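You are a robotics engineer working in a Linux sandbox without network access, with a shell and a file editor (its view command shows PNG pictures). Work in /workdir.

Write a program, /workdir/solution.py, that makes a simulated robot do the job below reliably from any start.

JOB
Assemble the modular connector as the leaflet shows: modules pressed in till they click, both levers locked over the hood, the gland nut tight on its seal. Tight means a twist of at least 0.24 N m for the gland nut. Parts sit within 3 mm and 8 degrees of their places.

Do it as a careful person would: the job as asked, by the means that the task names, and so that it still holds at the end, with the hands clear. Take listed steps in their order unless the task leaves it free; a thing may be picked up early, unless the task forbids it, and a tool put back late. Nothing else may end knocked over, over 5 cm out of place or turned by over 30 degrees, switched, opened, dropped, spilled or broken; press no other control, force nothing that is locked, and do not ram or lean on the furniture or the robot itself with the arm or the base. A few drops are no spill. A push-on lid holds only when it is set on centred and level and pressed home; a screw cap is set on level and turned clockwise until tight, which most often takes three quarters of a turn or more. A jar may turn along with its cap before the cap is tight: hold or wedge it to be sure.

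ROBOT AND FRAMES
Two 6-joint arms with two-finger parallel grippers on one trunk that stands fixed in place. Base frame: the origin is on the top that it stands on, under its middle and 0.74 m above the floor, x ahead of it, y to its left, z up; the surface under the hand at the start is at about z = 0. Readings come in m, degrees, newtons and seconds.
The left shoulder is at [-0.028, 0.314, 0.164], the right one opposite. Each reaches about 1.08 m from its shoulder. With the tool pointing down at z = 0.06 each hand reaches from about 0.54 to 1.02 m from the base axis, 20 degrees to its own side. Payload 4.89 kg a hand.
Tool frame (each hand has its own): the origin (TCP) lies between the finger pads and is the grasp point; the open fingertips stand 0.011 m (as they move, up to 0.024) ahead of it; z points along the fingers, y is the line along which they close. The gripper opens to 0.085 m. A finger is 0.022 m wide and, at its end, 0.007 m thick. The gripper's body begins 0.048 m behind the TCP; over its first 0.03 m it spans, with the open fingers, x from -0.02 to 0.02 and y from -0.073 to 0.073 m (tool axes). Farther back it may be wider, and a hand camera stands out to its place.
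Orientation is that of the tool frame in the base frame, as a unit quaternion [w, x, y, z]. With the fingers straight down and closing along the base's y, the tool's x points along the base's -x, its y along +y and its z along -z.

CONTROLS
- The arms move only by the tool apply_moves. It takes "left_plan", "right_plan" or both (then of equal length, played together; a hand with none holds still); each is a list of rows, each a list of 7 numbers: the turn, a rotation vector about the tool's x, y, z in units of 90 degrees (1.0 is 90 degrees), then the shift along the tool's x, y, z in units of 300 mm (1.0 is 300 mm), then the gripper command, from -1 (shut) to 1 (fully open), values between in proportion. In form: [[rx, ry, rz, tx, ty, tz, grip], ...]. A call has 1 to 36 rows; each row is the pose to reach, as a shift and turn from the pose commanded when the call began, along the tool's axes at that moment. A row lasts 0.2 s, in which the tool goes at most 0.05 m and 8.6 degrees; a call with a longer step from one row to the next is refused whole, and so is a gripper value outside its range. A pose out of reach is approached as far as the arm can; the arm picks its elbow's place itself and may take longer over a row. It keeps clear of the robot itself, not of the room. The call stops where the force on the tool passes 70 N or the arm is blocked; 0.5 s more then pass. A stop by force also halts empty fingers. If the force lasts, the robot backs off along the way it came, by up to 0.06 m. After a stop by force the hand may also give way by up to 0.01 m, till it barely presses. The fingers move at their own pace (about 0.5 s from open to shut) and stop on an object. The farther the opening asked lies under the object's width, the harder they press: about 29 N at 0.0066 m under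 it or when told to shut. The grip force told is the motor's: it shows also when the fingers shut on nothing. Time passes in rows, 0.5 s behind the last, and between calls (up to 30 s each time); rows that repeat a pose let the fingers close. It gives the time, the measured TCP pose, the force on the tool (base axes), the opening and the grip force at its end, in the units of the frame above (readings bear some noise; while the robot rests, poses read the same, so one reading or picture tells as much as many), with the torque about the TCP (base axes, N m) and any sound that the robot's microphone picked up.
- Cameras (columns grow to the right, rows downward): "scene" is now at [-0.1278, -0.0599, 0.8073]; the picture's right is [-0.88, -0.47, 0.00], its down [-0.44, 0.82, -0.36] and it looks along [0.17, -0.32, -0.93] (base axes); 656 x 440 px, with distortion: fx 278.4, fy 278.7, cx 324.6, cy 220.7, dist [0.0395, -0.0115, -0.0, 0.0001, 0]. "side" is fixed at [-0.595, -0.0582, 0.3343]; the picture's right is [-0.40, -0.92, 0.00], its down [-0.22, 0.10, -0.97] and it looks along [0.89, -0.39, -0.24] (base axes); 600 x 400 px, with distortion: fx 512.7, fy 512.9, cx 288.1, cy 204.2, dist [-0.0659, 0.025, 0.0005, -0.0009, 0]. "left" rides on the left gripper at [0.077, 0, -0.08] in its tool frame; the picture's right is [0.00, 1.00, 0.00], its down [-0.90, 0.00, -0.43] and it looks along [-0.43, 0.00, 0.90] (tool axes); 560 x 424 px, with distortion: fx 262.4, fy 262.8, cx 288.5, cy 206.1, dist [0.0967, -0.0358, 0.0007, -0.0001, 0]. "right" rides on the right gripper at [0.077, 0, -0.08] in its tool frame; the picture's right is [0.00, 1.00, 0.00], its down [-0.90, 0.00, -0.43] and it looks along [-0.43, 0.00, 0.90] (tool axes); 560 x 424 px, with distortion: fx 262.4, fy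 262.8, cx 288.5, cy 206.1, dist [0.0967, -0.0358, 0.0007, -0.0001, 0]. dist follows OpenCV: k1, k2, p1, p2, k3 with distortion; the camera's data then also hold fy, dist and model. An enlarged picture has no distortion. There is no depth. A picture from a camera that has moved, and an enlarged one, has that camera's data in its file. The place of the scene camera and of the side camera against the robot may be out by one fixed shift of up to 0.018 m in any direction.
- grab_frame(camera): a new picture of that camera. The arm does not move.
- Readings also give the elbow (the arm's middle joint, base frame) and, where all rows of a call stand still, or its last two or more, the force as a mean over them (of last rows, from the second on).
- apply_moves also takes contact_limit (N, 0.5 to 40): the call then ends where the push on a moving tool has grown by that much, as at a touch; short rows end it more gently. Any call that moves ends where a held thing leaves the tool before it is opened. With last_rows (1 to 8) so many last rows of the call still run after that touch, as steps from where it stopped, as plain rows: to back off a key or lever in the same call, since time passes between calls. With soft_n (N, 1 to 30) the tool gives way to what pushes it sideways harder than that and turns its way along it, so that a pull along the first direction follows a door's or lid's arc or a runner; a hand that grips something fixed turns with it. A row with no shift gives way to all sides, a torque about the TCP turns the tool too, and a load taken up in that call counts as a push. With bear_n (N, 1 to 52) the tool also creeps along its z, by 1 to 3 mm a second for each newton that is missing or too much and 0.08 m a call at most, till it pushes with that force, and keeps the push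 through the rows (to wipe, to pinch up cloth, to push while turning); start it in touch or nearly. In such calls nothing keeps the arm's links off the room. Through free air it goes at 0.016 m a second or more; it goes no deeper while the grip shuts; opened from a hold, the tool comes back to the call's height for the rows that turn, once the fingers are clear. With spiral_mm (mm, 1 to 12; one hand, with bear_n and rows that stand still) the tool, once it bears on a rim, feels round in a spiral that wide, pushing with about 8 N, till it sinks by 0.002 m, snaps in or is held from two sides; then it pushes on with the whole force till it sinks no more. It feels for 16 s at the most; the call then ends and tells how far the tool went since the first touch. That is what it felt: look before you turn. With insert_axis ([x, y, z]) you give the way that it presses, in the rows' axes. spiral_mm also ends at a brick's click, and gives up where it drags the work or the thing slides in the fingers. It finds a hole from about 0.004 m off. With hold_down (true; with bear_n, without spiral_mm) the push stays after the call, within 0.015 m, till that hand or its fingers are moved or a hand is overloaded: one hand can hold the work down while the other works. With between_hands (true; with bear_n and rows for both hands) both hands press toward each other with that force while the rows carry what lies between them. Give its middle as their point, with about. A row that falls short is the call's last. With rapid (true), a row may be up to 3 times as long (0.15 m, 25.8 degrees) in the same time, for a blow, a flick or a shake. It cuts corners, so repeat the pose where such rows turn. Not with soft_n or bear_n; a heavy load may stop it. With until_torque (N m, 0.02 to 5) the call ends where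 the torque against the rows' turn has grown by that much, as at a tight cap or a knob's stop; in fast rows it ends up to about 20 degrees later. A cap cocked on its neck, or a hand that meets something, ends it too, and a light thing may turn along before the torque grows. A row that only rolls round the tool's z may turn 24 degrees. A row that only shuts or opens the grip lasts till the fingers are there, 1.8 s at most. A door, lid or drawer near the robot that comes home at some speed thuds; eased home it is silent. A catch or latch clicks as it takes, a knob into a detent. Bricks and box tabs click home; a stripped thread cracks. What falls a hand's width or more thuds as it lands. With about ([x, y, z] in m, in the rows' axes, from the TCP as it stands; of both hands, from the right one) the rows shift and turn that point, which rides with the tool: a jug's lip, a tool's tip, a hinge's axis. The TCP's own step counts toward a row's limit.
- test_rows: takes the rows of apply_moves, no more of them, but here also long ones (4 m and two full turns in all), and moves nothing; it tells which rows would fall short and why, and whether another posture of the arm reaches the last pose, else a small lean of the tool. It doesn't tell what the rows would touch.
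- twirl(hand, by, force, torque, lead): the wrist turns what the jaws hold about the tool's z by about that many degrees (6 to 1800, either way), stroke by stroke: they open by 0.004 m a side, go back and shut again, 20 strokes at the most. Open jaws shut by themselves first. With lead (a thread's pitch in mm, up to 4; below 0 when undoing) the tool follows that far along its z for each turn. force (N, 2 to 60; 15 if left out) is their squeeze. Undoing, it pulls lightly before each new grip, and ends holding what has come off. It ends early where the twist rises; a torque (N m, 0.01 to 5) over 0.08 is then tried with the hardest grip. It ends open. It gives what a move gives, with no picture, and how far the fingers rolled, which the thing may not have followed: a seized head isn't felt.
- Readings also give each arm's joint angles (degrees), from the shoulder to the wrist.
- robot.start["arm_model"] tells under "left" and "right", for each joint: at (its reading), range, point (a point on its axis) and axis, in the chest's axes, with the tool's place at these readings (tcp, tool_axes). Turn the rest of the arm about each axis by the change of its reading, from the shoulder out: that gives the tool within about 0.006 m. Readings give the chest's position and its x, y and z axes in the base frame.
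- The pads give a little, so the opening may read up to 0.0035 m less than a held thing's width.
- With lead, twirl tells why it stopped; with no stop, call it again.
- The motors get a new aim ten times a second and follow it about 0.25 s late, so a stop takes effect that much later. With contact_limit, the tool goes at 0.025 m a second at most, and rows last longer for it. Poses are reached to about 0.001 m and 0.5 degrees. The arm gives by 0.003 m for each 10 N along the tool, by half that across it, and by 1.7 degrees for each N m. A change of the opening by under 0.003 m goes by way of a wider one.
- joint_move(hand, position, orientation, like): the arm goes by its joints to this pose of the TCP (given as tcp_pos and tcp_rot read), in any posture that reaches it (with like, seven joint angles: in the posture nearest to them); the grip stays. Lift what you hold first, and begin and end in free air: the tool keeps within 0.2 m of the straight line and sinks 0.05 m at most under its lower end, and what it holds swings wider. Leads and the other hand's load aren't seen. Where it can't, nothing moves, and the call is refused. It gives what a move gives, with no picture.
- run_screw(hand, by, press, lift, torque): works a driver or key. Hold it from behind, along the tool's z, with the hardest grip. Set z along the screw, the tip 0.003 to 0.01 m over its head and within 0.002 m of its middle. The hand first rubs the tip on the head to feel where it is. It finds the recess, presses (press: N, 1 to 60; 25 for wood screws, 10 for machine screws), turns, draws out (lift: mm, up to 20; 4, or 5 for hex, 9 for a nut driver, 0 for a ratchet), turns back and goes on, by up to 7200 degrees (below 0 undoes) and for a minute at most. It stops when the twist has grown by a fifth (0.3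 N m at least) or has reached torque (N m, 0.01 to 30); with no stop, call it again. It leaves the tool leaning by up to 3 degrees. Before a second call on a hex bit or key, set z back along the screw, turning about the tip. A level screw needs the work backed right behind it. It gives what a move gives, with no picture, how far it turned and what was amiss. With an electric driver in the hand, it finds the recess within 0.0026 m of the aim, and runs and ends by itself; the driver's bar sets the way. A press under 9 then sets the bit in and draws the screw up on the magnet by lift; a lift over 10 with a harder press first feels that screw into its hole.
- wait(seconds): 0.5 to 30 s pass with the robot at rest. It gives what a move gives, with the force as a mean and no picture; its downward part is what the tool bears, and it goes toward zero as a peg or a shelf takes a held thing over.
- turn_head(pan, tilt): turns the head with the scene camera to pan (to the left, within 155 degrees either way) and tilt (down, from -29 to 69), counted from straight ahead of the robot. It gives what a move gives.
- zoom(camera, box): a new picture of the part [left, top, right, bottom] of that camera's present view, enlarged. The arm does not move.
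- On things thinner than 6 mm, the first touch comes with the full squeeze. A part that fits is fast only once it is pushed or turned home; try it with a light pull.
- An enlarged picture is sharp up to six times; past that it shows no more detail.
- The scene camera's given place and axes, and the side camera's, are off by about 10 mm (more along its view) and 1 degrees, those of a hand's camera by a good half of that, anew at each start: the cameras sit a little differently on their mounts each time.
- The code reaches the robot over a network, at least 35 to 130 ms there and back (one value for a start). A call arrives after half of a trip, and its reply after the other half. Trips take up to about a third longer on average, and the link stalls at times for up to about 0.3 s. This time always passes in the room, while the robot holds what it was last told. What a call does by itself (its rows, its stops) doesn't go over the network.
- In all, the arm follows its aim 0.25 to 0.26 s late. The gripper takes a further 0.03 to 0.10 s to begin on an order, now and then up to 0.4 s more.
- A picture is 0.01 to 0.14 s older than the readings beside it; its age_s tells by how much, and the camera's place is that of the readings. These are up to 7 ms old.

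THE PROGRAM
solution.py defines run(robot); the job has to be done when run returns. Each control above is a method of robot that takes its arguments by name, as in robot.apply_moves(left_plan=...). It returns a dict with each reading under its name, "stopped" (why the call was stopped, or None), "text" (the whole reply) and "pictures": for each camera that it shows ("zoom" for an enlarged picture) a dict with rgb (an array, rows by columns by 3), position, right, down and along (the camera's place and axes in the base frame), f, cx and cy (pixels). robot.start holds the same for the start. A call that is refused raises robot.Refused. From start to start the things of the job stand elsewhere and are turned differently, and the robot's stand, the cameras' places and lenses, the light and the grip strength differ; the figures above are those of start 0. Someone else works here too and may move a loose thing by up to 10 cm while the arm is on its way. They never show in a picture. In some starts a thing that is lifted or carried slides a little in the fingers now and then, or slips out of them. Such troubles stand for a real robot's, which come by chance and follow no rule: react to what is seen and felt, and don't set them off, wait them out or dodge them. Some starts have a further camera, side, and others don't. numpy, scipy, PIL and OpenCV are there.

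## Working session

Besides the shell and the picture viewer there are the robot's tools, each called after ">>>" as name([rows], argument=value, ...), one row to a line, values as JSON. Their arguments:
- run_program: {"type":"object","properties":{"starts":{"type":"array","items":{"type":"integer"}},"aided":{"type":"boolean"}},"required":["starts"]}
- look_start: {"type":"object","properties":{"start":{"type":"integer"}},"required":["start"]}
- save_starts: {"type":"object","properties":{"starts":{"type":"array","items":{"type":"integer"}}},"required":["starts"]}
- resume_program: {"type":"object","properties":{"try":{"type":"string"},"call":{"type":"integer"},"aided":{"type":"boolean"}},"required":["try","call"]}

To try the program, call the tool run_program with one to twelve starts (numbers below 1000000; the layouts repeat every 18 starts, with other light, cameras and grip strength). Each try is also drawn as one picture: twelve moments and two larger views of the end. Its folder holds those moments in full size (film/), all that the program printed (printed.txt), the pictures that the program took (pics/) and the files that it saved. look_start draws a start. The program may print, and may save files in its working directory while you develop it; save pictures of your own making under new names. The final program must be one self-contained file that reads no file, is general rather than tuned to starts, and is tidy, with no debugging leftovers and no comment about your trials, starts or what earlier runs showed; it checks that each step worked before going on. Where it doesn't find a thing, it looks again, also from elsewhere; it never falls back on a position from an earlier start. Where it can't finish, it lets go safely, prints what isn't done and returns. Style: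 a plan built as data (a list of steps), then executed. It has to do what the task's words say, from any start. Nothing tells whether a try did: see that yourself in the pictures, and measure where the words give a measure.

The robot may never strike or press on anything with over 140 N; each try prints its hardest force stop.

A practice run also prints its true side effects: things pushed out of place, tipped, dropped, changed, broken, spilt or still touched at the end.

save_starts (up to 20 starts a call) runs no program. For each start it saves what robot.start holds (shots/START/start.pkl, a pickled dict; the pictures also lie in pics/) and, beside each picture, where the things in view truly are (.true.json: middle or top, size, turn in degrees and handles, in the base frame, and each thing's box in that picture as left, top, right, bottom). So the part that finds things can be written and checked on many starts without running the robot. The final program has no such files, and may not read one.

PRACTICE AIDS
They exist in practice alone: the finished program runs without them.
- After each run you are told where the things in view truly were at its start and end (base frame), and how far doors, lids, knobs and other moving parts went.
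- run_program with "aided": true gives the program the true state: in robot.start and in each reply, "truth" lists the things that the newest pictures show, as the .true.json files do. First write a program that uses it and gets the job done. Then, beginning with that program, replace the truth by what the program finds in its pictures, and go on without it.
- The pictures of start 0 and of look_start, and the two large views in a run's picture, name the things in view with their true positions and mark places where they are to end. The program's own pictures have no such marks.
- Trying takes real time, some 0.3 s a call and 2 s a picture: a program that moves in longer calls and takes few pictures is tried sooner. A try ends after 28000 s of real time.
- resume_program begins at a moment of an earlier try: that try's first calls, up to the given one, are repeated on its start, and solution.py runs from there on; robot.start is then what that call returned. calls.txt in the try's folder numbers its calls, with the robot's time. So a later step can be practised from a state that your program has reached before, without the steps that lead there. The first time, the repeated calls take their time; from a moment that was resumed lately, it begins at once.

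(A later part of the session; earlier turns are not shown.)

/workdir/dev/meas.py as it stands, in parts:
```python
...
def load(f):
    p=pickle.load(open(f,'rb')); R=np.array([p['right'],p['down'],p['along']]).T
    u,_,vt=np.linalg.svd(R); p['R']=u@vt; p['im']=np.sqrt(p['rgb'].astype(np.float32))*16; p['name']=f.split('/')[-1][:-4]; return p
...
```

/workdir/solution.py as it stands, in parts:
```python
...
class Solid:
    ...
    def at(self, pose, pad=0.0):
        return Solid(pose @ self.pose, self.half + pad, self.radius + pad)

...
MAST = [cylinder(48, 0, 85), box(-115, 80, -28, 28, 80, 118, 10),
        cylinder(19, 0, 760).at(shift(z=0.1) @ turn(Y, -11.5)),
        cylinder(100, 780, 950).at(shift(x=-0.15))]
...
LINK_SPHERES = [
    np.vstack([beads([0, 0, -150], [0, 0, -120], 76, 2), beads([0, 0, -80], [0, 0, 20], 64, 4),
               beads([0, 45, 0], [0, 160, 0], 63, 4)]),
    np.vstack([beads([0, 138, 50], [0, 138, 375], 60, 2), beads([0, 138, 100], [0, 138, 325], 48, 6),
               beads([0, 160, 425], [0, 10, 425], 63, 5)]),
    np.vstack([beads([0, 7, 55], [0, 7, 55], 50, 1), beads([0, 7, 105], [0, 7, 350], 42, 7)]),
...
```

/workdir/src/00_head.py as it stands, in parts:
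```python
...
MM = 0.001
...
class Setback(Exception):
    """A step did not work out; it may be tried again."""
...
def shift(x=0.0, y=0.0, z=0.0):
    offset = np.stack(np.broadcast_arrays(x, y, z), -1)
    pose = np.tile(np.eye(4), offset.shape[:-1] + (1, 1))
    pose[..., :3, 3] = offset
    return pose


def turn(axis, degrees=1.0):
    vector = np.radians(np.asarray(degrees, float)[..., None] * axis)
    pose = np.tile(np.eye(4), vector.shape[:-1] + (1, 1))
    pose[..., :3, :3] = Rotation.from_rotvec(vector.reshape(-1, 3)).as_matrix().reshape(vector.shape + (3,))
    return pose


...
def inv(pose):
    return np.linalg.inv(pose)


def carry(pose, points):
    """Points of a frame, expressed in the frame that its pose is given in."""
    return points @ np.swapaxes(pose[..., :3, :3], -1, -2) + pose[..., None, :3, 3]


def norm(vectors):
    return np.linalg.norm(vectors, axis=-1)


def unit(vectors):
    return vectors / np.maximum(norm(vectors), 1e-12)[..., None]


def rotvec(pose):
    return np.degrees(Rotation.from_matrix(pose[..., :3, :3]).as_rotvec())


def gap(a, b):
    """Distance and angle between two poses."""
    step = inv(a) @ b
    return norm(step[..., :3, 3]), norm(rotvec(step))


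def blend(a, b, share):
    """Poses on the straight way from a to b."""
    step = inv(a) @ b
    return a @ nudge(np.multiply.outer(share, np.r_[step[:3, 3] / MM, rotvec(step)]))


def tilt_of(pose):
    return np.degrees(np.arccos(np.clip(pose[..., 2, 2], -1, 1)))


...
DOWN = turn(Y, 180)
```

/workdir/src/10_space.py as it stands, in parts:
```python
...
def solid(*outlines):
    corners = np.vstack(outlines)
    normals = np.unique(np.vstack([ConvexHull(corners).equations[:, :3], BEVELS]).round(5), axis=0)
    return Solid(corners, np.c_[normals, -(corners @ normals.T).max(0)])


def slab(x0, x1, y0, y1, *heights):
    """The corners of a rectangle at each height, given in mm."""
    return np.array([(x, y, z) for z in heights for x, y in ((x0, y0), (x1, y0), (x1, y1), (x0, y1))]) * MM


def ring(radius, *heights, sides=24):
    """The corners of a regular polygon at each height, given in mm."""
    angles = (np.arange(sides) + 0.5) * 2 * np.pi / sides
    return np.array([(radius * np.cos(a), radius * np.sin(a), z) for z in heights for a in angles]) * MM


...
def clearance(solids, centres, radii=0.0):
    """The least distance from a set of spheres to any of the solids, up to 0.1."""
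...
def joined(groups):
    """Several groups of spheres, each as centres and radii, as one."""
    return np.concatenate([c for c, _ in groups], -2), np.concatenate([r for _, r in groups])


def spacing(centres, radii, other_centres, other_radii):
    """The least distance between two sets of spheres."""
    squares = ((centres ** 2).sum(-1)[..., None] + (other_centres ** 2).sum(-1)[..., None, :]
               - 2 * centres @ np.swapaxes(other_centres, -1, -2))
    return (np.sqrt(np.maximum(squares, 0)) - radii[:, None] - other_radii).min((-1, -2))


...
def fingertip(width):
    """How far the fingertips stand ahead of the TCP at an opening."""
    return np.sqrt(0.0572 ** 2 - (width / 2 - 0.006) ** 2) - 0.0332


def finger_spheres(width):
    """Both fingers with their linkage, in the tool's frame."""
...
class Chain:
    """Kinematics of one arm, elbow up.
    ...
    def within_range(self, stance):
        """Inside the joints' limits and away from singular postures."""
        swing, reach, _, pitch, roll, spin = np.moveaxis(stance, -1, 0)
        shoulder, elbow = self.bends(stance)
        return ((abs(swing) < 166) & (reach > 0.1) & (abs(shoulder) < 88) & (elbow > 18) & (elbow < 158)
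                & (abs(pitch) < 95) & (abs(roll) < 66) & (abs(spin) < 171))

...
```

View /workdir/tmp/a.jpg

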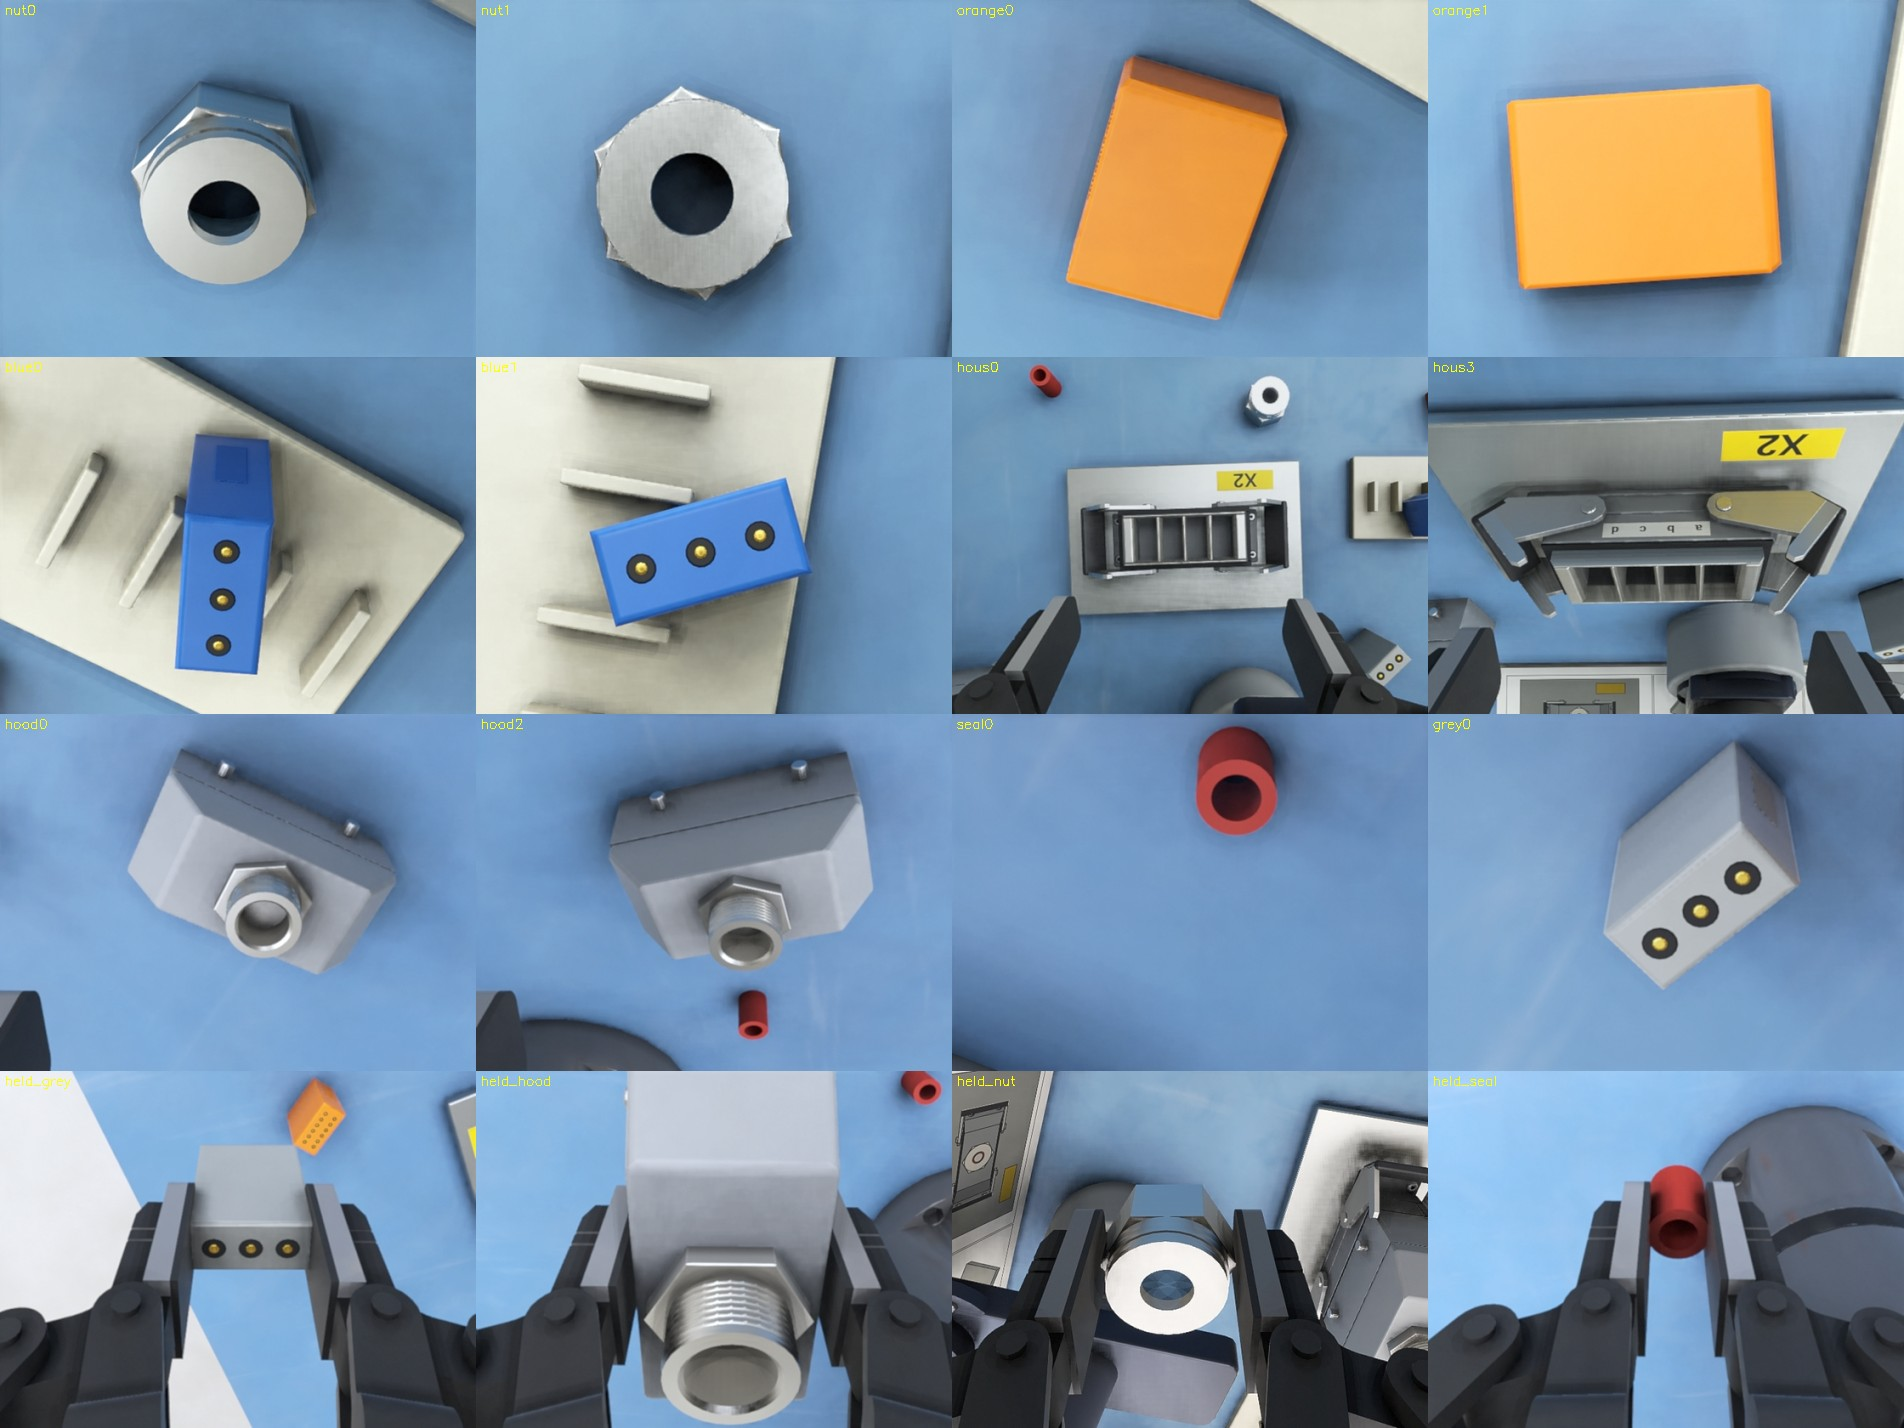

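```bash
cd /workdir; cat > src/20_things.py <<'EOF'


# ---------------------------------------------------------------- the things of the job

@dataclass
class Grip:
    """Two opposite faces to pinch: the turn that brings y across them, their distance and height."""
    yaw: float
    width: float
    height: float
    depth: float

    def hold(self, lean=0.0, depth=None):
        """The tool's pose in the part's frame, with the fingertips that deep past the pinch point."""
        depth = self.depth if depth is None else depth
        return (shift(z=self.height) @ turn(Z, self.yaw) @ turn(Y, lean) @ DOWN
                @ shift(z=depth - fingertip(self.width)))


@dataclass
class Shape:
    """A thing as it stands upright, with the origin under its middle."""
    solids: list
    marks: list = field(default_factory=list)     # flat outlines that show on it
    clutter: list = field(default_factory=list)   # room taken by details that are not modelled
    twins: np.ndarray = field(default_factory=lambda: shift()[None])   # turns that leave it the same
    rests: tuple = (shift(),)                     # the ways in which it can lie
    grips: tuple = ()                             # the first one serves to fit it

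    def __post_init__(self):
        self.corners = np.vstack([body.corners for body in self.solids + self.clutter])
        self.centre = (self.corners.min(0) + self.corners.max(0)) / 2
        self.radius = norm(self.corners - self.centre).max()

    def laid(self, pose):
        """The pose moved up or down so that the thing touches the table."""
        return shift(z=-carry(pose, self.corners)[..., 2].min(-1)) @ pose


HALF_TURNS = turn(Z, [0, 180])
TUMBLES = shift(), turn(Y, 90), turn(X, 90), turn(Y, 180)

HOUSING = Shape(
    solids=[solid(slab(-94.6, 94.6, -59.5, 59.5, 0, 9.2))],
    marks=[slab(-73, -27.3, -52.6, -37.3, 10.2), slab(-47, 47, -21.5, 21.5, 39.6)],
    clutter=[solid(slab(-77, 77, -29, 29, 10, 30)), solid(slab(-42, 42, -17.5, 17.5, 10, 47))]
    + [solid(slab(25, 72, 25, 29, 30), slab(48, 60, 25, 29, 54)).at(shift(y=y) @ half)
       for half, y in zip(HALF_TURNS[[0, 0, 1, 1]], (0, -0.054, 0, 0.054))])
LEAFLET = Shape(
    solids=[solid(slab(-210, 210, -96.5, -93, 0), slab(-210, 210, 93, 96.5, 265))],
    clutter=[solid(slab(-210, 210, -93, 96.5, 0), slab(-210, 210, 93, 96.5, 260))])
BOARD = Shape(
    solids=[solid(slab(-88, 88, -34, 34, 0, 8))],
    clutter=[solid(slab(-80, 80, -14, 14, 8, 18))],
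    twins=HALF_TURNS)
MODULE = Shape(
    solids=[solid(slab(-7.3, 7.3, -15, 15, 0, 42))],
    twins=HALF_TURNS, rests=TUMBLES[:3],
    grips=(Grip(0, 0.030, 0.027, -0.002), Grip(90, 0.0146, 0.027, -0.002)))
HOOD = Shape(
    solids=[solid(slab(-47, 47, -21.5, 21.5, 0, 36), slab(-33, 33, -19.5, 19.5, 56)),
            solid(ring(17.3, 56, 60, sides=6)), solid(ring(12.3, 60, 74))],
    marks=[ring(9, 74)],
    clutter=[solid(slab(x - 3, x + 3, -27.5, 27.5, 7, 13)) for x in (-29, 29)],
    twins=HALF_TURNS, rests=(shift(), turn(X, 97)),
    grips=(Grip(0, 0.043, 0.030, 0.008), Grip(90, 0.0246, 0.067, 0.005)))
SEAL = Shape(
    solids=[solid(ring(8, 0, 21))],
    marks=[ring(4.9, 21), ring(4.9, 0)[::-1]],
    twins=np.concatenate([end @ turn(Z, np.arange(0, 360, 15)) for end in (shift(), shift(z=0.021) @ DOWN)]),
    rests=TUMBLES[:2],
    grips=(Grip(0, 0.016, 0.014, 0.002),))
NUT = Shape(
    solids=[solid(ring(17.3, 0, 14, sides=6)), solid(ring(14.6, 14, 22.6))],
    marks=[ring(6.4, 22.6), ring(12.5, 0)[::-1]],
    twins=turn(Z, np.arange(0, 360, 60)), rests=(shift(), turn(Y, 90), turn(Y, 180)),
    grips=(Grip(90, 0.030, 0.009, 0.005),))


@dataclass(eq=False)
class Thing:
    name: str
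    shape: Shape
    colour: str
    seats: np.ndarray = None    # its possible poses in the housing's frame
    aside: float = 0.0          # how far off its middle it is held, to spare its neighbour
    pose: np.ndarray = None
    doubt: float = 0.0          # how far the pose may be out
    fitted: np.ndarray = None   # its pose in the housing's frame, once it is in

    @property
    def centre(self):
        return carry(self.pose, self.shape.centre[None])[0]

    def solids(self):
        return [body.at(self.pose, self.doubt) for body in self.shape.solids + self.shape.clutter]


def things_of_the_job():
    """The slots a to d run from the labelled end of the housing, as the leaflet shows."""
    slots = {"grey": -0.027, "orange": -0.009, "green": 0.009, "blue": 0.027}
    modules = [Thing(colour + " module", MODULE, colour, shift(x, 0, 0.024)[None], aside=0.004)
               for colour, x in slots.items()]
    all_round = turn(Z, np.arange(0, 360, 30))
    things = [Thing("leaflet", LEAFLET, "grey"), Thing("housing", HOUSING, "grey"), Thing("board", BOARD, "grey"),
              Thing("hood", HOOD, "grey", shift(z=0.040)[None]), *modules[::-1],
              Thing("seal", SEAL, "red", shift(z=0.101) @ all_round),
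              Thing("nut", NUT, "grey", shift(z=0.107) @ all_round)]
    return {thing.name: thing for thing in things}
EOF
cat > src/30_arm.py <<'EOF'


# ---------------------------------------------------------------- moving an arm

OPEN = 0.085
CRUISE = 0.085      # on its way, nothing of the hand or its load comes lower than this
PARKED = np.array([-160, 0.40, 0.42, 0, 0, 0])
EFFORT = np.array([0.008, 1, 1, 0.005, 0.005, 0.003])     # weighs the parts of a stance against each other


def way_in(goal):
    """Poses from a hover down to the goal: half along the tool at first, straight down at last."""
    slant = Z - goal[..., :3, 2]
    slant = slant / np.maximum(slant[..., 2:], 0.5)
    rise = np.multiply.outer(np.clip(CRUISE + 0.05 - goal[..., 2, 3], 0.05, CRUISE), [1, 0.7, 0.4, 0.2, 0])
    offset = (rise - rise[..., 3:4]).clip(0)[..., None] * slant[..., None, :]
    return shift(offset[..., 0], offset[..., 1], rise) @ goal[..., None, :, :]


def eased(rows):
    """Shares of a move that takes so many rows at full speed, starting and ending gently."""
    steps = np.array([0.3, 0.65] * int(rows > 2) + [1] * int(np.ceil(rows) - 1) + [0.65, 0.3, 0.08, 0.01])
    return np.cumsum(steps) / steps.sum()


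class Arm:
    def __init__(self, cell, name):
        self.cell, self.name = cell, name
        self.chain = Chain(cell.readings["arm_model"][name], cell.readings["chest position"])
        self.aim, self.aim_variance = self.pose, 4.0
        self.opening = min(self.width, OPEN)
        self.load, self.hold = None, None

    def reading(self, what):
        return self.cell.readings[f"{self.name}_{what}"]

    @property
    def pose(self):
        w, x, y, z = self.reading("tcp_rot")
        pose = shift(*self.reading("tcp_pos"))
        pose[:3, :3] = Rotation.from_quat([x, y, z, w]).as_matrix()
        return pose

    @property
    def stance(self):
        return self.chain.stance(self.pose)

    @property
    def width(self):
        return self.reading("grip_width")

    @property
    def force(self):
        return np.array(self.reading("contact_force"))

    @property
    def other(self):
        return next(arm for arm in self.cell.arms if arm is not self)

    # -- free space

    def room(self, stances, width, ignore=(), travelling=False):
        """The spare room around the arm in each stance; below zero the stance is ruled out."""
        stances = np.asarray(stances, float)
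        valid = self.chain.within_range(stances)
        spare = np.full(valid.shape, -1.0)
        if not valid.any():
            return spare
        hand = finger_spheres(width)
        if travelling and self.load:
            corners = carry(inv(self.hold), self.load.shape.corners[:16])
            hand = np.vstack([hand, np.c_[corners, np.full(len(corners), 0.002)]])
        links = self.chain.links(stances[valid]) + [(carry(self.chain.pose(stances[valid]), hand[:, :3]), hand[:, 3])]
        centres, radii = joined(links)
        moving = len(LINK_SPHERES[0])
        other = joined(self.other.chain.links(self.other.stance if travelling else PARKED))
        lowest = (centres[..., 2] - radii * 1.2)[..., moving:].min(-1)
        margins = [clearance(MAST, centres[:, moving:], radii[moving:]) - 0.007,
                   clearance(self.cell.solids(ignore), centres[:, 6:], radii[6:] + (radii[6:] * 0.2).clip(0, 0.004)),
                   spacing(centres, radii, *other) - 0.014,
                   spacing(*joined(links[3:]), *joined(links[:2])) - 0.014,
                   spacing(links[4][0][:, 4:], links[4][1][4:], *links[2]) - 0.014,
                   lowest - CRUISE + 0.02 if travelling else np.where(lowest > 0.0015, 1, -1)]
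        spare[valid] = np.min(margins, 0)
        return spare

    def room_for(self, goals, width, ignore=()):
        """The spare room on the way in to each goal."""
        spare = self.room(self.chain.stance(goals), width, ignore)
        hopeful = spare > 0
        if hopeful.any():
            spare[hopeful] = self.room_along(way_in(goals[hopeful]), width, ignore)
        return spare

    def room_along(self, poses, width, ignore=()):
        stances = self.chain.stance(poses)
        smooth = abs(np.diff(stances, axis=-2)).max((-1, -2)) < 45
        return np.where(smooth, self.room(stances, width, ignore).min(-1), -1)

    def route(self, goal):
        """Stances that lead through free space to a goal stance, or None."""
        ends = np.array([self.stance, goal])
        slack = self.room(ends, self.width, travelling=True).clip(None, 0.02) - 0.001
        places = self.chain.pose(ends)[:, :3, 3]

        def passable(a, b):
            stances = np.linspace(a, b, int(self.rows_between(a, b) * 3) + 2)
            away = norm(self.chain.pose(stances)[:, None, :3, 3] - places)
            wanted = (np.where(away < 0.03, slack, slack.clip(-0.02)) + 0.15 * away).min(-1).clip(None, 0.02)
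            return (self.room(stances, self.width, travelling=True) >= wanted).all()

        nodes = list(ends)
        for base in (*ends, ends.mean(0)):
            for reach, lift in itertools.product((base[1], 0.3, 0.5, 0.7), (0, 0.07, 0.16, 0.3)):
                upright = 1 if reach == base[1] and lift < 0.2 else 0
                nodes.append([base[0], reach, base[2] + lift, base[3] * upright, base[4] * upright, base[5]])
        nodes = np.array(nodes)
        nodes = np.vstack([ends, nodes[2:][self.room(nodes[2:], self.width, travelling=True) > 0.01]])
        lengths = norm((nodes[:, None] - nodes) * EFFORT) + 0.1
        checked = set()
        while True:
            total, before = dijkstra(lengths, indices=1, return_predecessors=True)
            if np.isinf(total[0]):
                return None
            order = [0]
            while order[-1] != 1:
                order.append(before[order[-1]])
            for a, b in zip(order, order[1:]):
                if (a, b) not in checked and not passable(nodes[a], nodes[b]):
                    lengths[a, b] = lengths[b, a] = np.inf
                    break
                checked.add((a, b))
            else:
                return nodes[order]

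    def rows_between(self, a, b):
        poses = self.chain.pose(np.linspace(a, b, 21))
        distance, angle = gap(poses[:-1], poses[1:])
        return 20 * max(distance.max() / 0.045, angle.max() / 8.2)

    def poses_to(self, goal):
        """One pose for each row of the way to a goal pose, or None."""
        stances = self.route(self.chain.stance(goal))
        if stances is None:
            return None
        stances[0] = self.chain.stance(self.aim)
        return self.chain.pose(np.vstack([a + np.outer(eased(self.rows_between(a, b)), b - a)
                                          for a, b in zip(stances, stances[1:])]))

    def can_follow(self, poses, width):
        """Whether there is a way to the first pose, and the robot agrees to it and to the rest."""
        way = self.poses_to(poses[0])
        if way is None:
            return False
        way = way[np.linspace(0, len(way) - 1, min(len(way), 36 - len(poses))).astype(int)]
        rows = self.rows(np.concatenate([way, poses]), width)
        for last, row in zip(rows, rows[1:]):
            longer = row[:3] - 4 * unit(row[:3])
            if norm(longer - last[:3]) < norm(row[:3] - last[:3]):
                row[:3] = longer
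        return "fall short" not in self.cell.robot.test_rows(**{self.name + "_plan": rows.tolist()})["text"]

    # -- moves

    def rows(self, poses, opening):
        steps = inv(self.aim) @ poses
        return np.c_[rotvec(steps) / 90, steps[:, :3, 3] / 0.3, np.full(len(steps), 2 * opening / OPEN - 1)]

    def play(self, poses, **options):
        """Go through the poses, one a row. Returns why the move was stopped, if it was."""
        poses = np.asarray(poses)
        while len(poses):
            count = min([36, *np.flatnonzero(gap(self.aim, poses)[1] > 165)])
            batch, poses = poses[:count], poses[count:]
            rows = self.rows(batch, self.opening).tolist()
            stopped = self.cell.call("apply_moves", **{self.name + "_plan": rows}, **options)["stopped"]
            distance, angle = gap(batch[-1], self.pose)
            strayed = distance > 0.012 or angle > 4
            self.track(batch[-1], restart=bool(stopped) or strayed or "bear_n" in options)
            self.check_grip()
            if stopped and not options:
                raise Setback(f"the {self.name} arm was stopped: {stopped}")
            if stopped:
                return stopped
            if strayed and "bear_n" not in options:
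                raise Setback(f"the {self.name} arm fell short")
        return None

    def track(self, goal, restart):
        """Rows count from the commanded pose, which is not reported; it is filtered from the readings."""
        moved = gap(self.aim, goal)[0]
        if restart:
            self.aim, self.aim_variance = self.pose, 4.0
        elif moved > 1e-5 and norm(self.force) < 4:
            variance = self.aim_variance + (3 * moved) ** 2
            gain = variance / (variance + 0.25)
            self.aim, self.aim_variance = blend(goal, self.pose, gain), variance * (1 - gain)
        else:
            self.aim = goal

    def check_grip(self):
        if self.load and self.width < min(grip.width for grip in self.load.shape.grips) - 0.008:
            lost, self.load = self.load, None
            raise Setback(f"the {lost.name} slipped out of the fingers")

    def glide(self, *goals, pace=0.03, **options):
        """Go in straight lines through the goals."""
        poses = []
        for a, b in zip((self.aim, *goals), goals):
            distance, angle = gap(a, b)
            poses += list(blend(a, b, eased(max(distance / pace, angle / 8))))
        return self.play(poses, **options)

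    def travel(self, goal):
        poses = self.poses_to(goal)
        if poses is None:
            raise Setback(f"the {self.name} arm has no free way")
        self.play(poses)

    def set_opening(self, opening):
        if abs(opening - self.opening) > 0.001:
            self.opening = opening
            self.play([self.aim] * 2)

    def bear(self, force, rows, **options):
        return self.play([self.aim] * rows, bear_n=force, **options)

    def release(self, margin=0.012):
        self.load = None
        self.set_opening(min(self.width + margin, OPEN))

    def rise(self):
        self.glide(*way_in(self.aim)[[3, 0]])

    def park(self):
        if norm((self.stance - PARKED) * EFFORT) > 0.02:
            self.travel(self.chain.pose(PARKED))
EOF
cat > src/60_handling.py <<'EOF'


# ---------------------------------------------------------------- taking and moving parts

@dataclass
class Take:
    """One way to pick up a part."""
    cost: float
    arm: Arm
    grip: Grip
    twin: np.ndarray
    hold: np.ndarray
    opening: float
    goal: np.ndarray = None     # where the part goes: its seat, or its pose on the table

    def tool(self, part_pose):
        return part_pose @ self.twin @ self.hold


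def crowding(room):
    return np.clip(1 - room / 0.025, 0, 1)


def takes(arm, part, pose, grip, holds):
    """The ways in which the arm can get these holds of a part at that pose."""
    twins = part.shape.twins
    tools = (pose @ twins)[:, None] @ holds
    tilts = 180 - tilt_of(tools)
    pairs = np.argwhere((tilts < 66) & (abs(tools[..., 2, 1]) < abs(tools[..., 2, 1]).min() + 0.15))
    tools, tilts = tools[tuple(pairs.T)], tilts[tuple(pairs.T)]
    found = []
    for margin, cost in ((0.024, 0), (0.011, 0.6)) if len(pairs) else ():
        room = arm.room_for(tools, grip.width + margin, [part])
        effort = norm((arm.chain.stance(tools) - arm.stance) * EFFORT)
        costs = cost + crowding(room) + (tilts / 60) ** 2 + 0.2 * effort
        found += [Take(costs[k], arm, grip, twins[i], holds[j], grip.width + margin)
                  for k, (i, j) in enumerate(pairs) if room[k] > 0]
    return found


def direct_takes(cell, part, pose):
    """The ways to bring a part from that pose straight to its seat, the best first."""
    grip = part.shape.grips[0]
    flips = HALF_TURNS if len(part.seats) == 1 else HALF_TURNS[:1]
    found = []
    for arm, hold in itertools.product(cell.arms, shift(x=part.aside) @ flips @ grip.hold()):
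        tools = cell.housing.pose @ part.seats @ hold
        room = arm.room_for(tools, grip.width + 0.016, cell.assembly + [part])
        room[arm.chain.stance(tools)[:, 1] < 0.28] = -1
        if room.max() > 0:
            for take in takes(arm, part, pose, grip, hold[None]):
                take.cost += 2 * crowding(room.max())
                take.goal = part.seats[room.argmax()]
                found.append(take)
    return sorted(found, key=lambda take: take.cost)


def leaning_takes(cell, part, pose, most_lean=180):
    """All the ways to pick up a part, with the tool at any lean about the line between the fingers."""
    found = []
    body = LINK_SPHERES[4]
    for rank, grip in enumerate(part.shape.grips):
        leans, depths = np.meshgrid(np.arange(-most_lean, most_lean + 1, 10), grip.depth - np.array([0, 2, 4, 7]) * MM)
        holds = grip.hold(leans.ravel(), depths.ravel())
        holds = holds[clearance(part.shape.solids, carry(holds, body[:, :3]), body[:, 3]) > 0.005]
        for arm in cell.arms:
            for take in takes(arm, part, pose, grip, holds):
                depth = fingertip(grip.width) - (inv(take.hold) @ [0, 0, grip.height, 1])[2]
                take.cost += 0.3 * rank + 150 * (grip.depth - depth)
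                found.append(take)
    return found


def free_spots(cell, part):
    """Clear places on the table, among the things that stand on it and near the housing."""
    known = [thing.centre[:2] for thing in cell.things.values() if thing.pose is not None and thing.name != "leaflet"]
    feet = [arm.chain.base[:2] + corner[:2] for arm in cell.arms for corner in ring(75, 0)]
    table = ConvexHull([*known, *feet, *carry(cell.housing.pose, HOUSING.corners)[:, :2]]).equations
    spots = np.array([(x, y, 0.01) for x in np.arange(-0.2, 0.6, 0.025) for y in np.arange(-0.6, 0.6, 0.025)])
    spots = spots[(spots[:, :2] @ table[:, :2].T + table[:, 2]).max(1) < -0.015]
    bases = [solid(ring(110, 0, 200)).at(shift(*arm.chain.base[:2])) for arm in cell.arms]
    room = clearance(cell.solids([part]) + MAST + bases, spots[:, None]) - norm(part.shape.corners[:, :2]).max()
    costs = norm(spots - cell.housing.centre) + norm(spots - [0.25, 0, 0]) - 8 * room.clip(0, 0.05)
    return spots[[k for k in np.argsort(costs) if room[k] > 0.015]][:40]


def moving_takes(cell, part):
    """Ways to set a part down where it can be fitted from, or at least be stood up from."""
    spots = shift(*free_spots(cell, part)[:, :2].T)
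    places = (spots[:, None] @ turn(Z, np.arange(0, 360, 30))).reshape(-1, 4, 4)
    options = []
    for take in leaning_takes(cell, part, part.pose):
        for tumble in (0, 90, -90):
            rest = part.shape.laid(turn(take.hold[:3, 1], tumble))
            tilt = 180 - tilt_of(rest @ take.hold)
            if tilt < 66:
                options.append((take.cost + (tilt / 60) ** 2 + abs(tumble) / 20, tumble, rest, take))
    for _, tumble, rest, take in sorted(options, key=lambda option: option[0])[:60]:
        room = take.arm.room_for(places @ rest @ take.hold, take.opening, [part])
        order = np.argsort(crowding(room) + np.linspace(0, 1, len(room)))
        for goal in (places @ rest)[order[room[order] > 0][:12]]:
            if leaning_takes(cell, part, goal, 50) if tumble else direct_takes(cell, part, goal):
                take.goal = goal
                yield take
                break


def choose_take(cell, part):
    """The best way to go on with a part, and whether it leads straight to the seat."""
    for direct, options in ((True, direct_takes(cell, part, part.pose)), (False, moving_takes(cell, part))):
        for take in itertools.islice(options, 12):
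            take.arm.other.park()
            goal = cell.housing.pose @ take.goal if direct else take.goal
            if (take.arm.can_follow(way_in(take.tool(part.pose)), take.opening)
                    and take.arm.can_follow(way_in(goal @ take.hold), take.grip.width + 0.016)):
                return take, direct
    raise Setback(f"the {part.name} cannot be reached")


def pick(cell, part, take):
    arm = take.arm
    arm.opening = take.opening
    arm.travel(way_in(take.tool(part.pose))[0])
    confirm(cell, arm, part)
    way = way_in(take.tool(part.pose))
    arm.glide(way[1])
    if arm.glide(way[3], way[4], contact_limit=6):
        raise Setback(f"the fingers met something on the way to the {part.name}")
    arm.set_opening(0)
    if not -0.005 < arm.width - take.grip.width < 0.002:
        arm.set_opening(take.opening)
        raise Setback(f"the fingers did not close squarely on the {part.name}")
    arm.load, arm.hold, part.pose = part, take.hold, None
    arm.rise()


def set_down(cell, part, take):
    arm = take.arm
    arm.travel(way_in(take.goal @ arm.hold)[0])
    check_load(cell, arm)
    way = way_in(take.goal @ arm.hold)
    arm.glide(way[3], shift(z=-0.002) @ way[4], contact_limit=3)
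    pose = arm.pose @ inv(arm.hold)
    if gap(pose, take.goal)[0] > 0.008:
        raise Setback(f"the {part.name} met something above the table")
    arm.release(take.opening - take.grip.width)
    part.pose, part.doubt = pose, 0.005
    arm.rise()


def bring_in_reach(cell, part):
    """Move and stand up a part until it can go straight to its seat; returns that way to take it."""
    for _ in range(5):
        inspect(cell, part)
        take, direct = choose_take(cell, part)
        if direct:
            return take
        pick(cell, part, take)
        set_down(cell, part, take)
    raise Setback(f"the {part.name} could not be brought within reach")


def fetch(cell, part):
    """Bring a part over its seat. Returns the arm that holds it and the seat's pose."""
    take = bring_in_reach(cell, part)
    arm = take.arm
    pick(cell, part, take)
    arm.travel(way_in(cell.housing.pose @ take.goal @ arm.hold)[0])
    confirm(cell, arm, cell.housing)
    check_load(cell, arm)
    return arm, cell.housing.pose @ take.goal
EOF
cat > src/70_steps.py <<'EOF'


# ---------------------------------------------------------------- the steps of the job

def height_over(arm, seat):
    """How far the held part stands above its seat."""
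    return (inv(seat) @ arm.pose @ inv(arm.hold))[2, 3]


def leave_fitted(cell, arm, part, seat):
    arm.release()
    part.pose, part.doubt, part.fitted = seat, 0.0, inv(cell.housing.pose) @ seat


def prepare(cell, name):
    part = cell.things[name]
    if tilt_of(part.pose) > 30 or not direct_takes(cell, part, part.pose):
        bring_in_reach(cell, part)


def insert_module(cell, name):
    part = cell.things[name]
    arm, seat = fetch(cell, part)
    tool = seat @ arm.hold
    arm.glide(shift(z=0.048) @ tool)
    if arm.glide(shift(z=0.025) @ tool, contact_limit=6):
        raise Setback(f"the {name} met something above its slot")
    arm.bear(25, 14)
    if height_over(arm, seat) > 0.017:
        raise Setback(f"the {name} did not enter its slot")
    leave_fitted(cell, arm, part, seat)
    arm.glide(shift(z=0.024) @ tool)


def press_home(cell, name):
    """Push on the module's top with shut fingers; its height then tells that it has clicked in."""
    part = cell.things[name]
    arm = cell.working_arm
    tools = part.pose @ shift(x=part.aside) @ HALF_TURNS @ Grip(0, 0, 0.042, 0).hold()
    tool = tools[gap(arm.pose, tools)[1].argmin()]
    if gap(arm.pose, tool)[0] > 0.03:
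        arm.travel(way_in(tool)[0])
    arm.set_opening(0)
    arm.glide(shift(z=0.003) @ tool)
    arm.bear(30, 8)
    proud = (arm.pose - tool)[2, 3]
    arm.rise()
    if abs(proud) > 0.002:
        raise Setback(f"the {name} stands {proud / MM:.1f} mm proud")


def fit_hood(cell, name):
    part = cell.things[name]
    arm, seat = fetch(cell, part)
    tool = seat @ arm.hold
    arm.glide(shift(z=0.032) @ tool)
    arm.glide(tool, contact_limit=5)
    arm.bear(10, 4)
    if height_over(arm, seat) > 0.003:
        raise Setback("the hood did not go down on the housing")
    leave_fitted(cell, arm, part, seat)
    arm.rise()


def lever_stroke(end, flip):
    """Tool poses, in the housing's frame, in which shut fingers lift a lever's handle along its arc."""
    track = [(84, 140), (84, 90), (84, 40), (82, 19), (78, 19), (76, 19.5)]
    for angle in np.arange(4, 51, 3):
        overlap, bearing = 7 - 0.06 * angle, np.radians(2.5 + angle)
        track.append((30.9 + 46 * np.cos(bearing) - 0.26 * overlap, 23.2 + 46 * np.sin(bearing) - 0.97 * overlap))
    x, z = np.array(track + [(56, 56), (53, 56)]).T * MM
    return end @ shift(x, 0, z) @ turn(Y, 15) @ shift(0.011, 0, fingertip(0)) @ flip @ DOWN


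def lock_lever(cell, side):
    strokes = [cell.housing.pose @ lever_stroke(HALF_TURNS[side], flip) for flip in HALF_TURNS]
    options = [(crowding(room) + 0.2 * norm((arm.chain.stance(strokes[k][0]) - arm.stance) * EFFORT), arm, k)
               for arm, k in itertools.product(cell.arms, range(2))
               if (room := arm.room_along(strokes[k], 0, cell.assembly)) > 0]
    for _, arm, k in sorted(options, key=lambda option: option[0]):
        arm.other.park()
        if arm.can_follow(strokes[k][::3], 0):
            break
    else:
        raise Setback("a lever cannot be reached")
    arm.opening = 0
    arm.travel(strokes[k][0])
    confirm(cell, arm, cell.housing)
    stroke = cell.housing.pose @ lever_stroke(HALF_TURNS[side], HALF_TURNS[k])
    arm.glide(stroke[2])
    if arm.glide(stroke[3], contact_limit=6):
        raise Setback("the fingers met something beside the lever")
    stopped = arm.play(stroke[4:], contact_limit=7)
    left = gap(arm.pose, stroke[-1])[0]
    arm.glide(stroke[1], stroke[0])
    if not stopped or not 0.002 < left < 0.007:
        raise Setback("the lever did not stop in its locked place")


def fit_seal(cell, name):
    part = cell.things[name]
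    arm, seat = fetch(cell, part)
    tool = seat @ arm.hold
    arm.glide(shift(z=0.017) @ tool)
    arm.glide(shift(z=0.004) @ tool, contact_limit=3)
    if height_over(arm, seat) > 0.008:
        raise Setback("the seal did not enter the gland")
    leave_fitted(cell, arm, part, seat)
    arm.rise()


def free_turn(cell, arm, tool, sign):
    """How far the open hand can turn one way about its axis."""
    angles = np.arange(0, 340, 10)
    stances = arm.chain.stance(tool @ turn(Z, sign * angles))
    stances[:, 5] = np.unwrap(stances[:, 5], period=360)
    blocked = np.flatnonzero(arm.room(stances, 0.046, cell.assembly) < 0.008)
    return angles[max(blocked[0] - 1, 0)] if len(blocked) else angles[-1]


def start_nut(cell, name):
    part = cell.things[name]
    arm, seat = fetch(cell, part)
    tool = seat @ arm.hold
    arm.glide(shift(z=0.02) @ tool)
    arm.glide(shift(z=0.002) @ tool, contact_limit=3)
    arm.bear(5, 6)
    if height_over(arm, seat) > 0.003:
        raise Setback("the nut did not sink onto its thread")
    leave_fitted(cell, arm, part, seat)


def tighten_nut(cell, name):
    part = cell.things[name]
    arm = cell.working_arm
    tool = part.pose @ NUT.grips[0].hold()
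    back, forth = -free_turn(cell, arm, tool, -1), free_turn(cell, arm, tool, 1)
    angle, turned, stopped = 0, 0, None
    while turned < 1800 and not stopped:
        begin = angle - (angle - back) // 60 * 60
        level = shift(z=-0.0015 * min(turned / 360, 3)) @ tool
        arm.set_opening(0.046)
        arm.glide(level @ turn(Z, angle))
        arm.play(level @ turn(Z, angle + (begin - angle) * eased((angle - begin) / 8)))
        arm.set_opening(0)
        stopped = arm.play(level @ turn(Z, np.arange(begin, forth + 1, 5)), bear_n=5, until_torque=0.3)
        angle, turned = forth, turned + forth - begin
    twist = 0
    for _ in range(12):
        arm.play(arm.aim @ turn(Z, [1, 2, 3, 3, 3]))
        twist = arm.reading("moment")[2]
        if twist > 0.38:
            break
    arm.set_opening(0.046)
    arm.rise()
    if twist < 0.3:
        raise Setback("the nut did not become tight")
EOF
cat > src/90_run.py <<'EOF'


# ---------------------------------------------------------------- the plan and its execution

class Cell:
    """The robot and what is known about its surroundings."""

    def __init__(self, robot):
        self.robot, self.readings = robot, dict(robot.start)
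        self.things = things_of_the_job()
        self.housing = self.things["housing"]
        self.arms = [Arm(self, "left"), Arm(self, "right")]

    def call(self, control, **arguments):
        reply = getattr(self.robot, control)(**arguments)
        self.readings.update(reply)
        return reply

    @property
    def assembly(self):
        return [self.housing] + [thing for thing in self.things.values() if thing.fitted is not None]

    @property
    def working_arm(self):
        return min(self.arms, key=lambda arm: gap(arm.pose, self.housing.pose)[0])

    def solids(self, ignore=()):
        return [body for thing in self.things.values() if thing.pose is not None and thing not in ignore
                for body in thing.solids()]


def make_plan():
    """The job as a list of steps: what the step achieves, its action and the action's argument."""
    modules = ["grey module", "orange module", "green module", "blue module"]
    plan = [("all things found", survey, None)]
    plan += [(f"{name} within reach", prepare, name) for name in modules + ["hood", "seal", "nut"]]
    for name in modules:
        plan += [(f"{name} in its slot", insert_module, name), (f"{name} clicked home", press_home, name)]
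    plan += [("hood on the housing", fit_hood, "hood"),
             ("first lever locked", lock_lever, 0),
             ("second lever locked", lock_lever, 1),
             ("seal in the gland", fit_seal, "seal"),
             ("nut on its thread", start_nut, "nut"),
             ("nut tight", tighten_nut, "nut")]
    return plan


def run(robot):
    cell = Cell(robot)
    plan = make_plan()
    for outcome, action, argument in plan:
        print(outcome)
        action(cell, argument)
EOF
```

```text
(no output)
```

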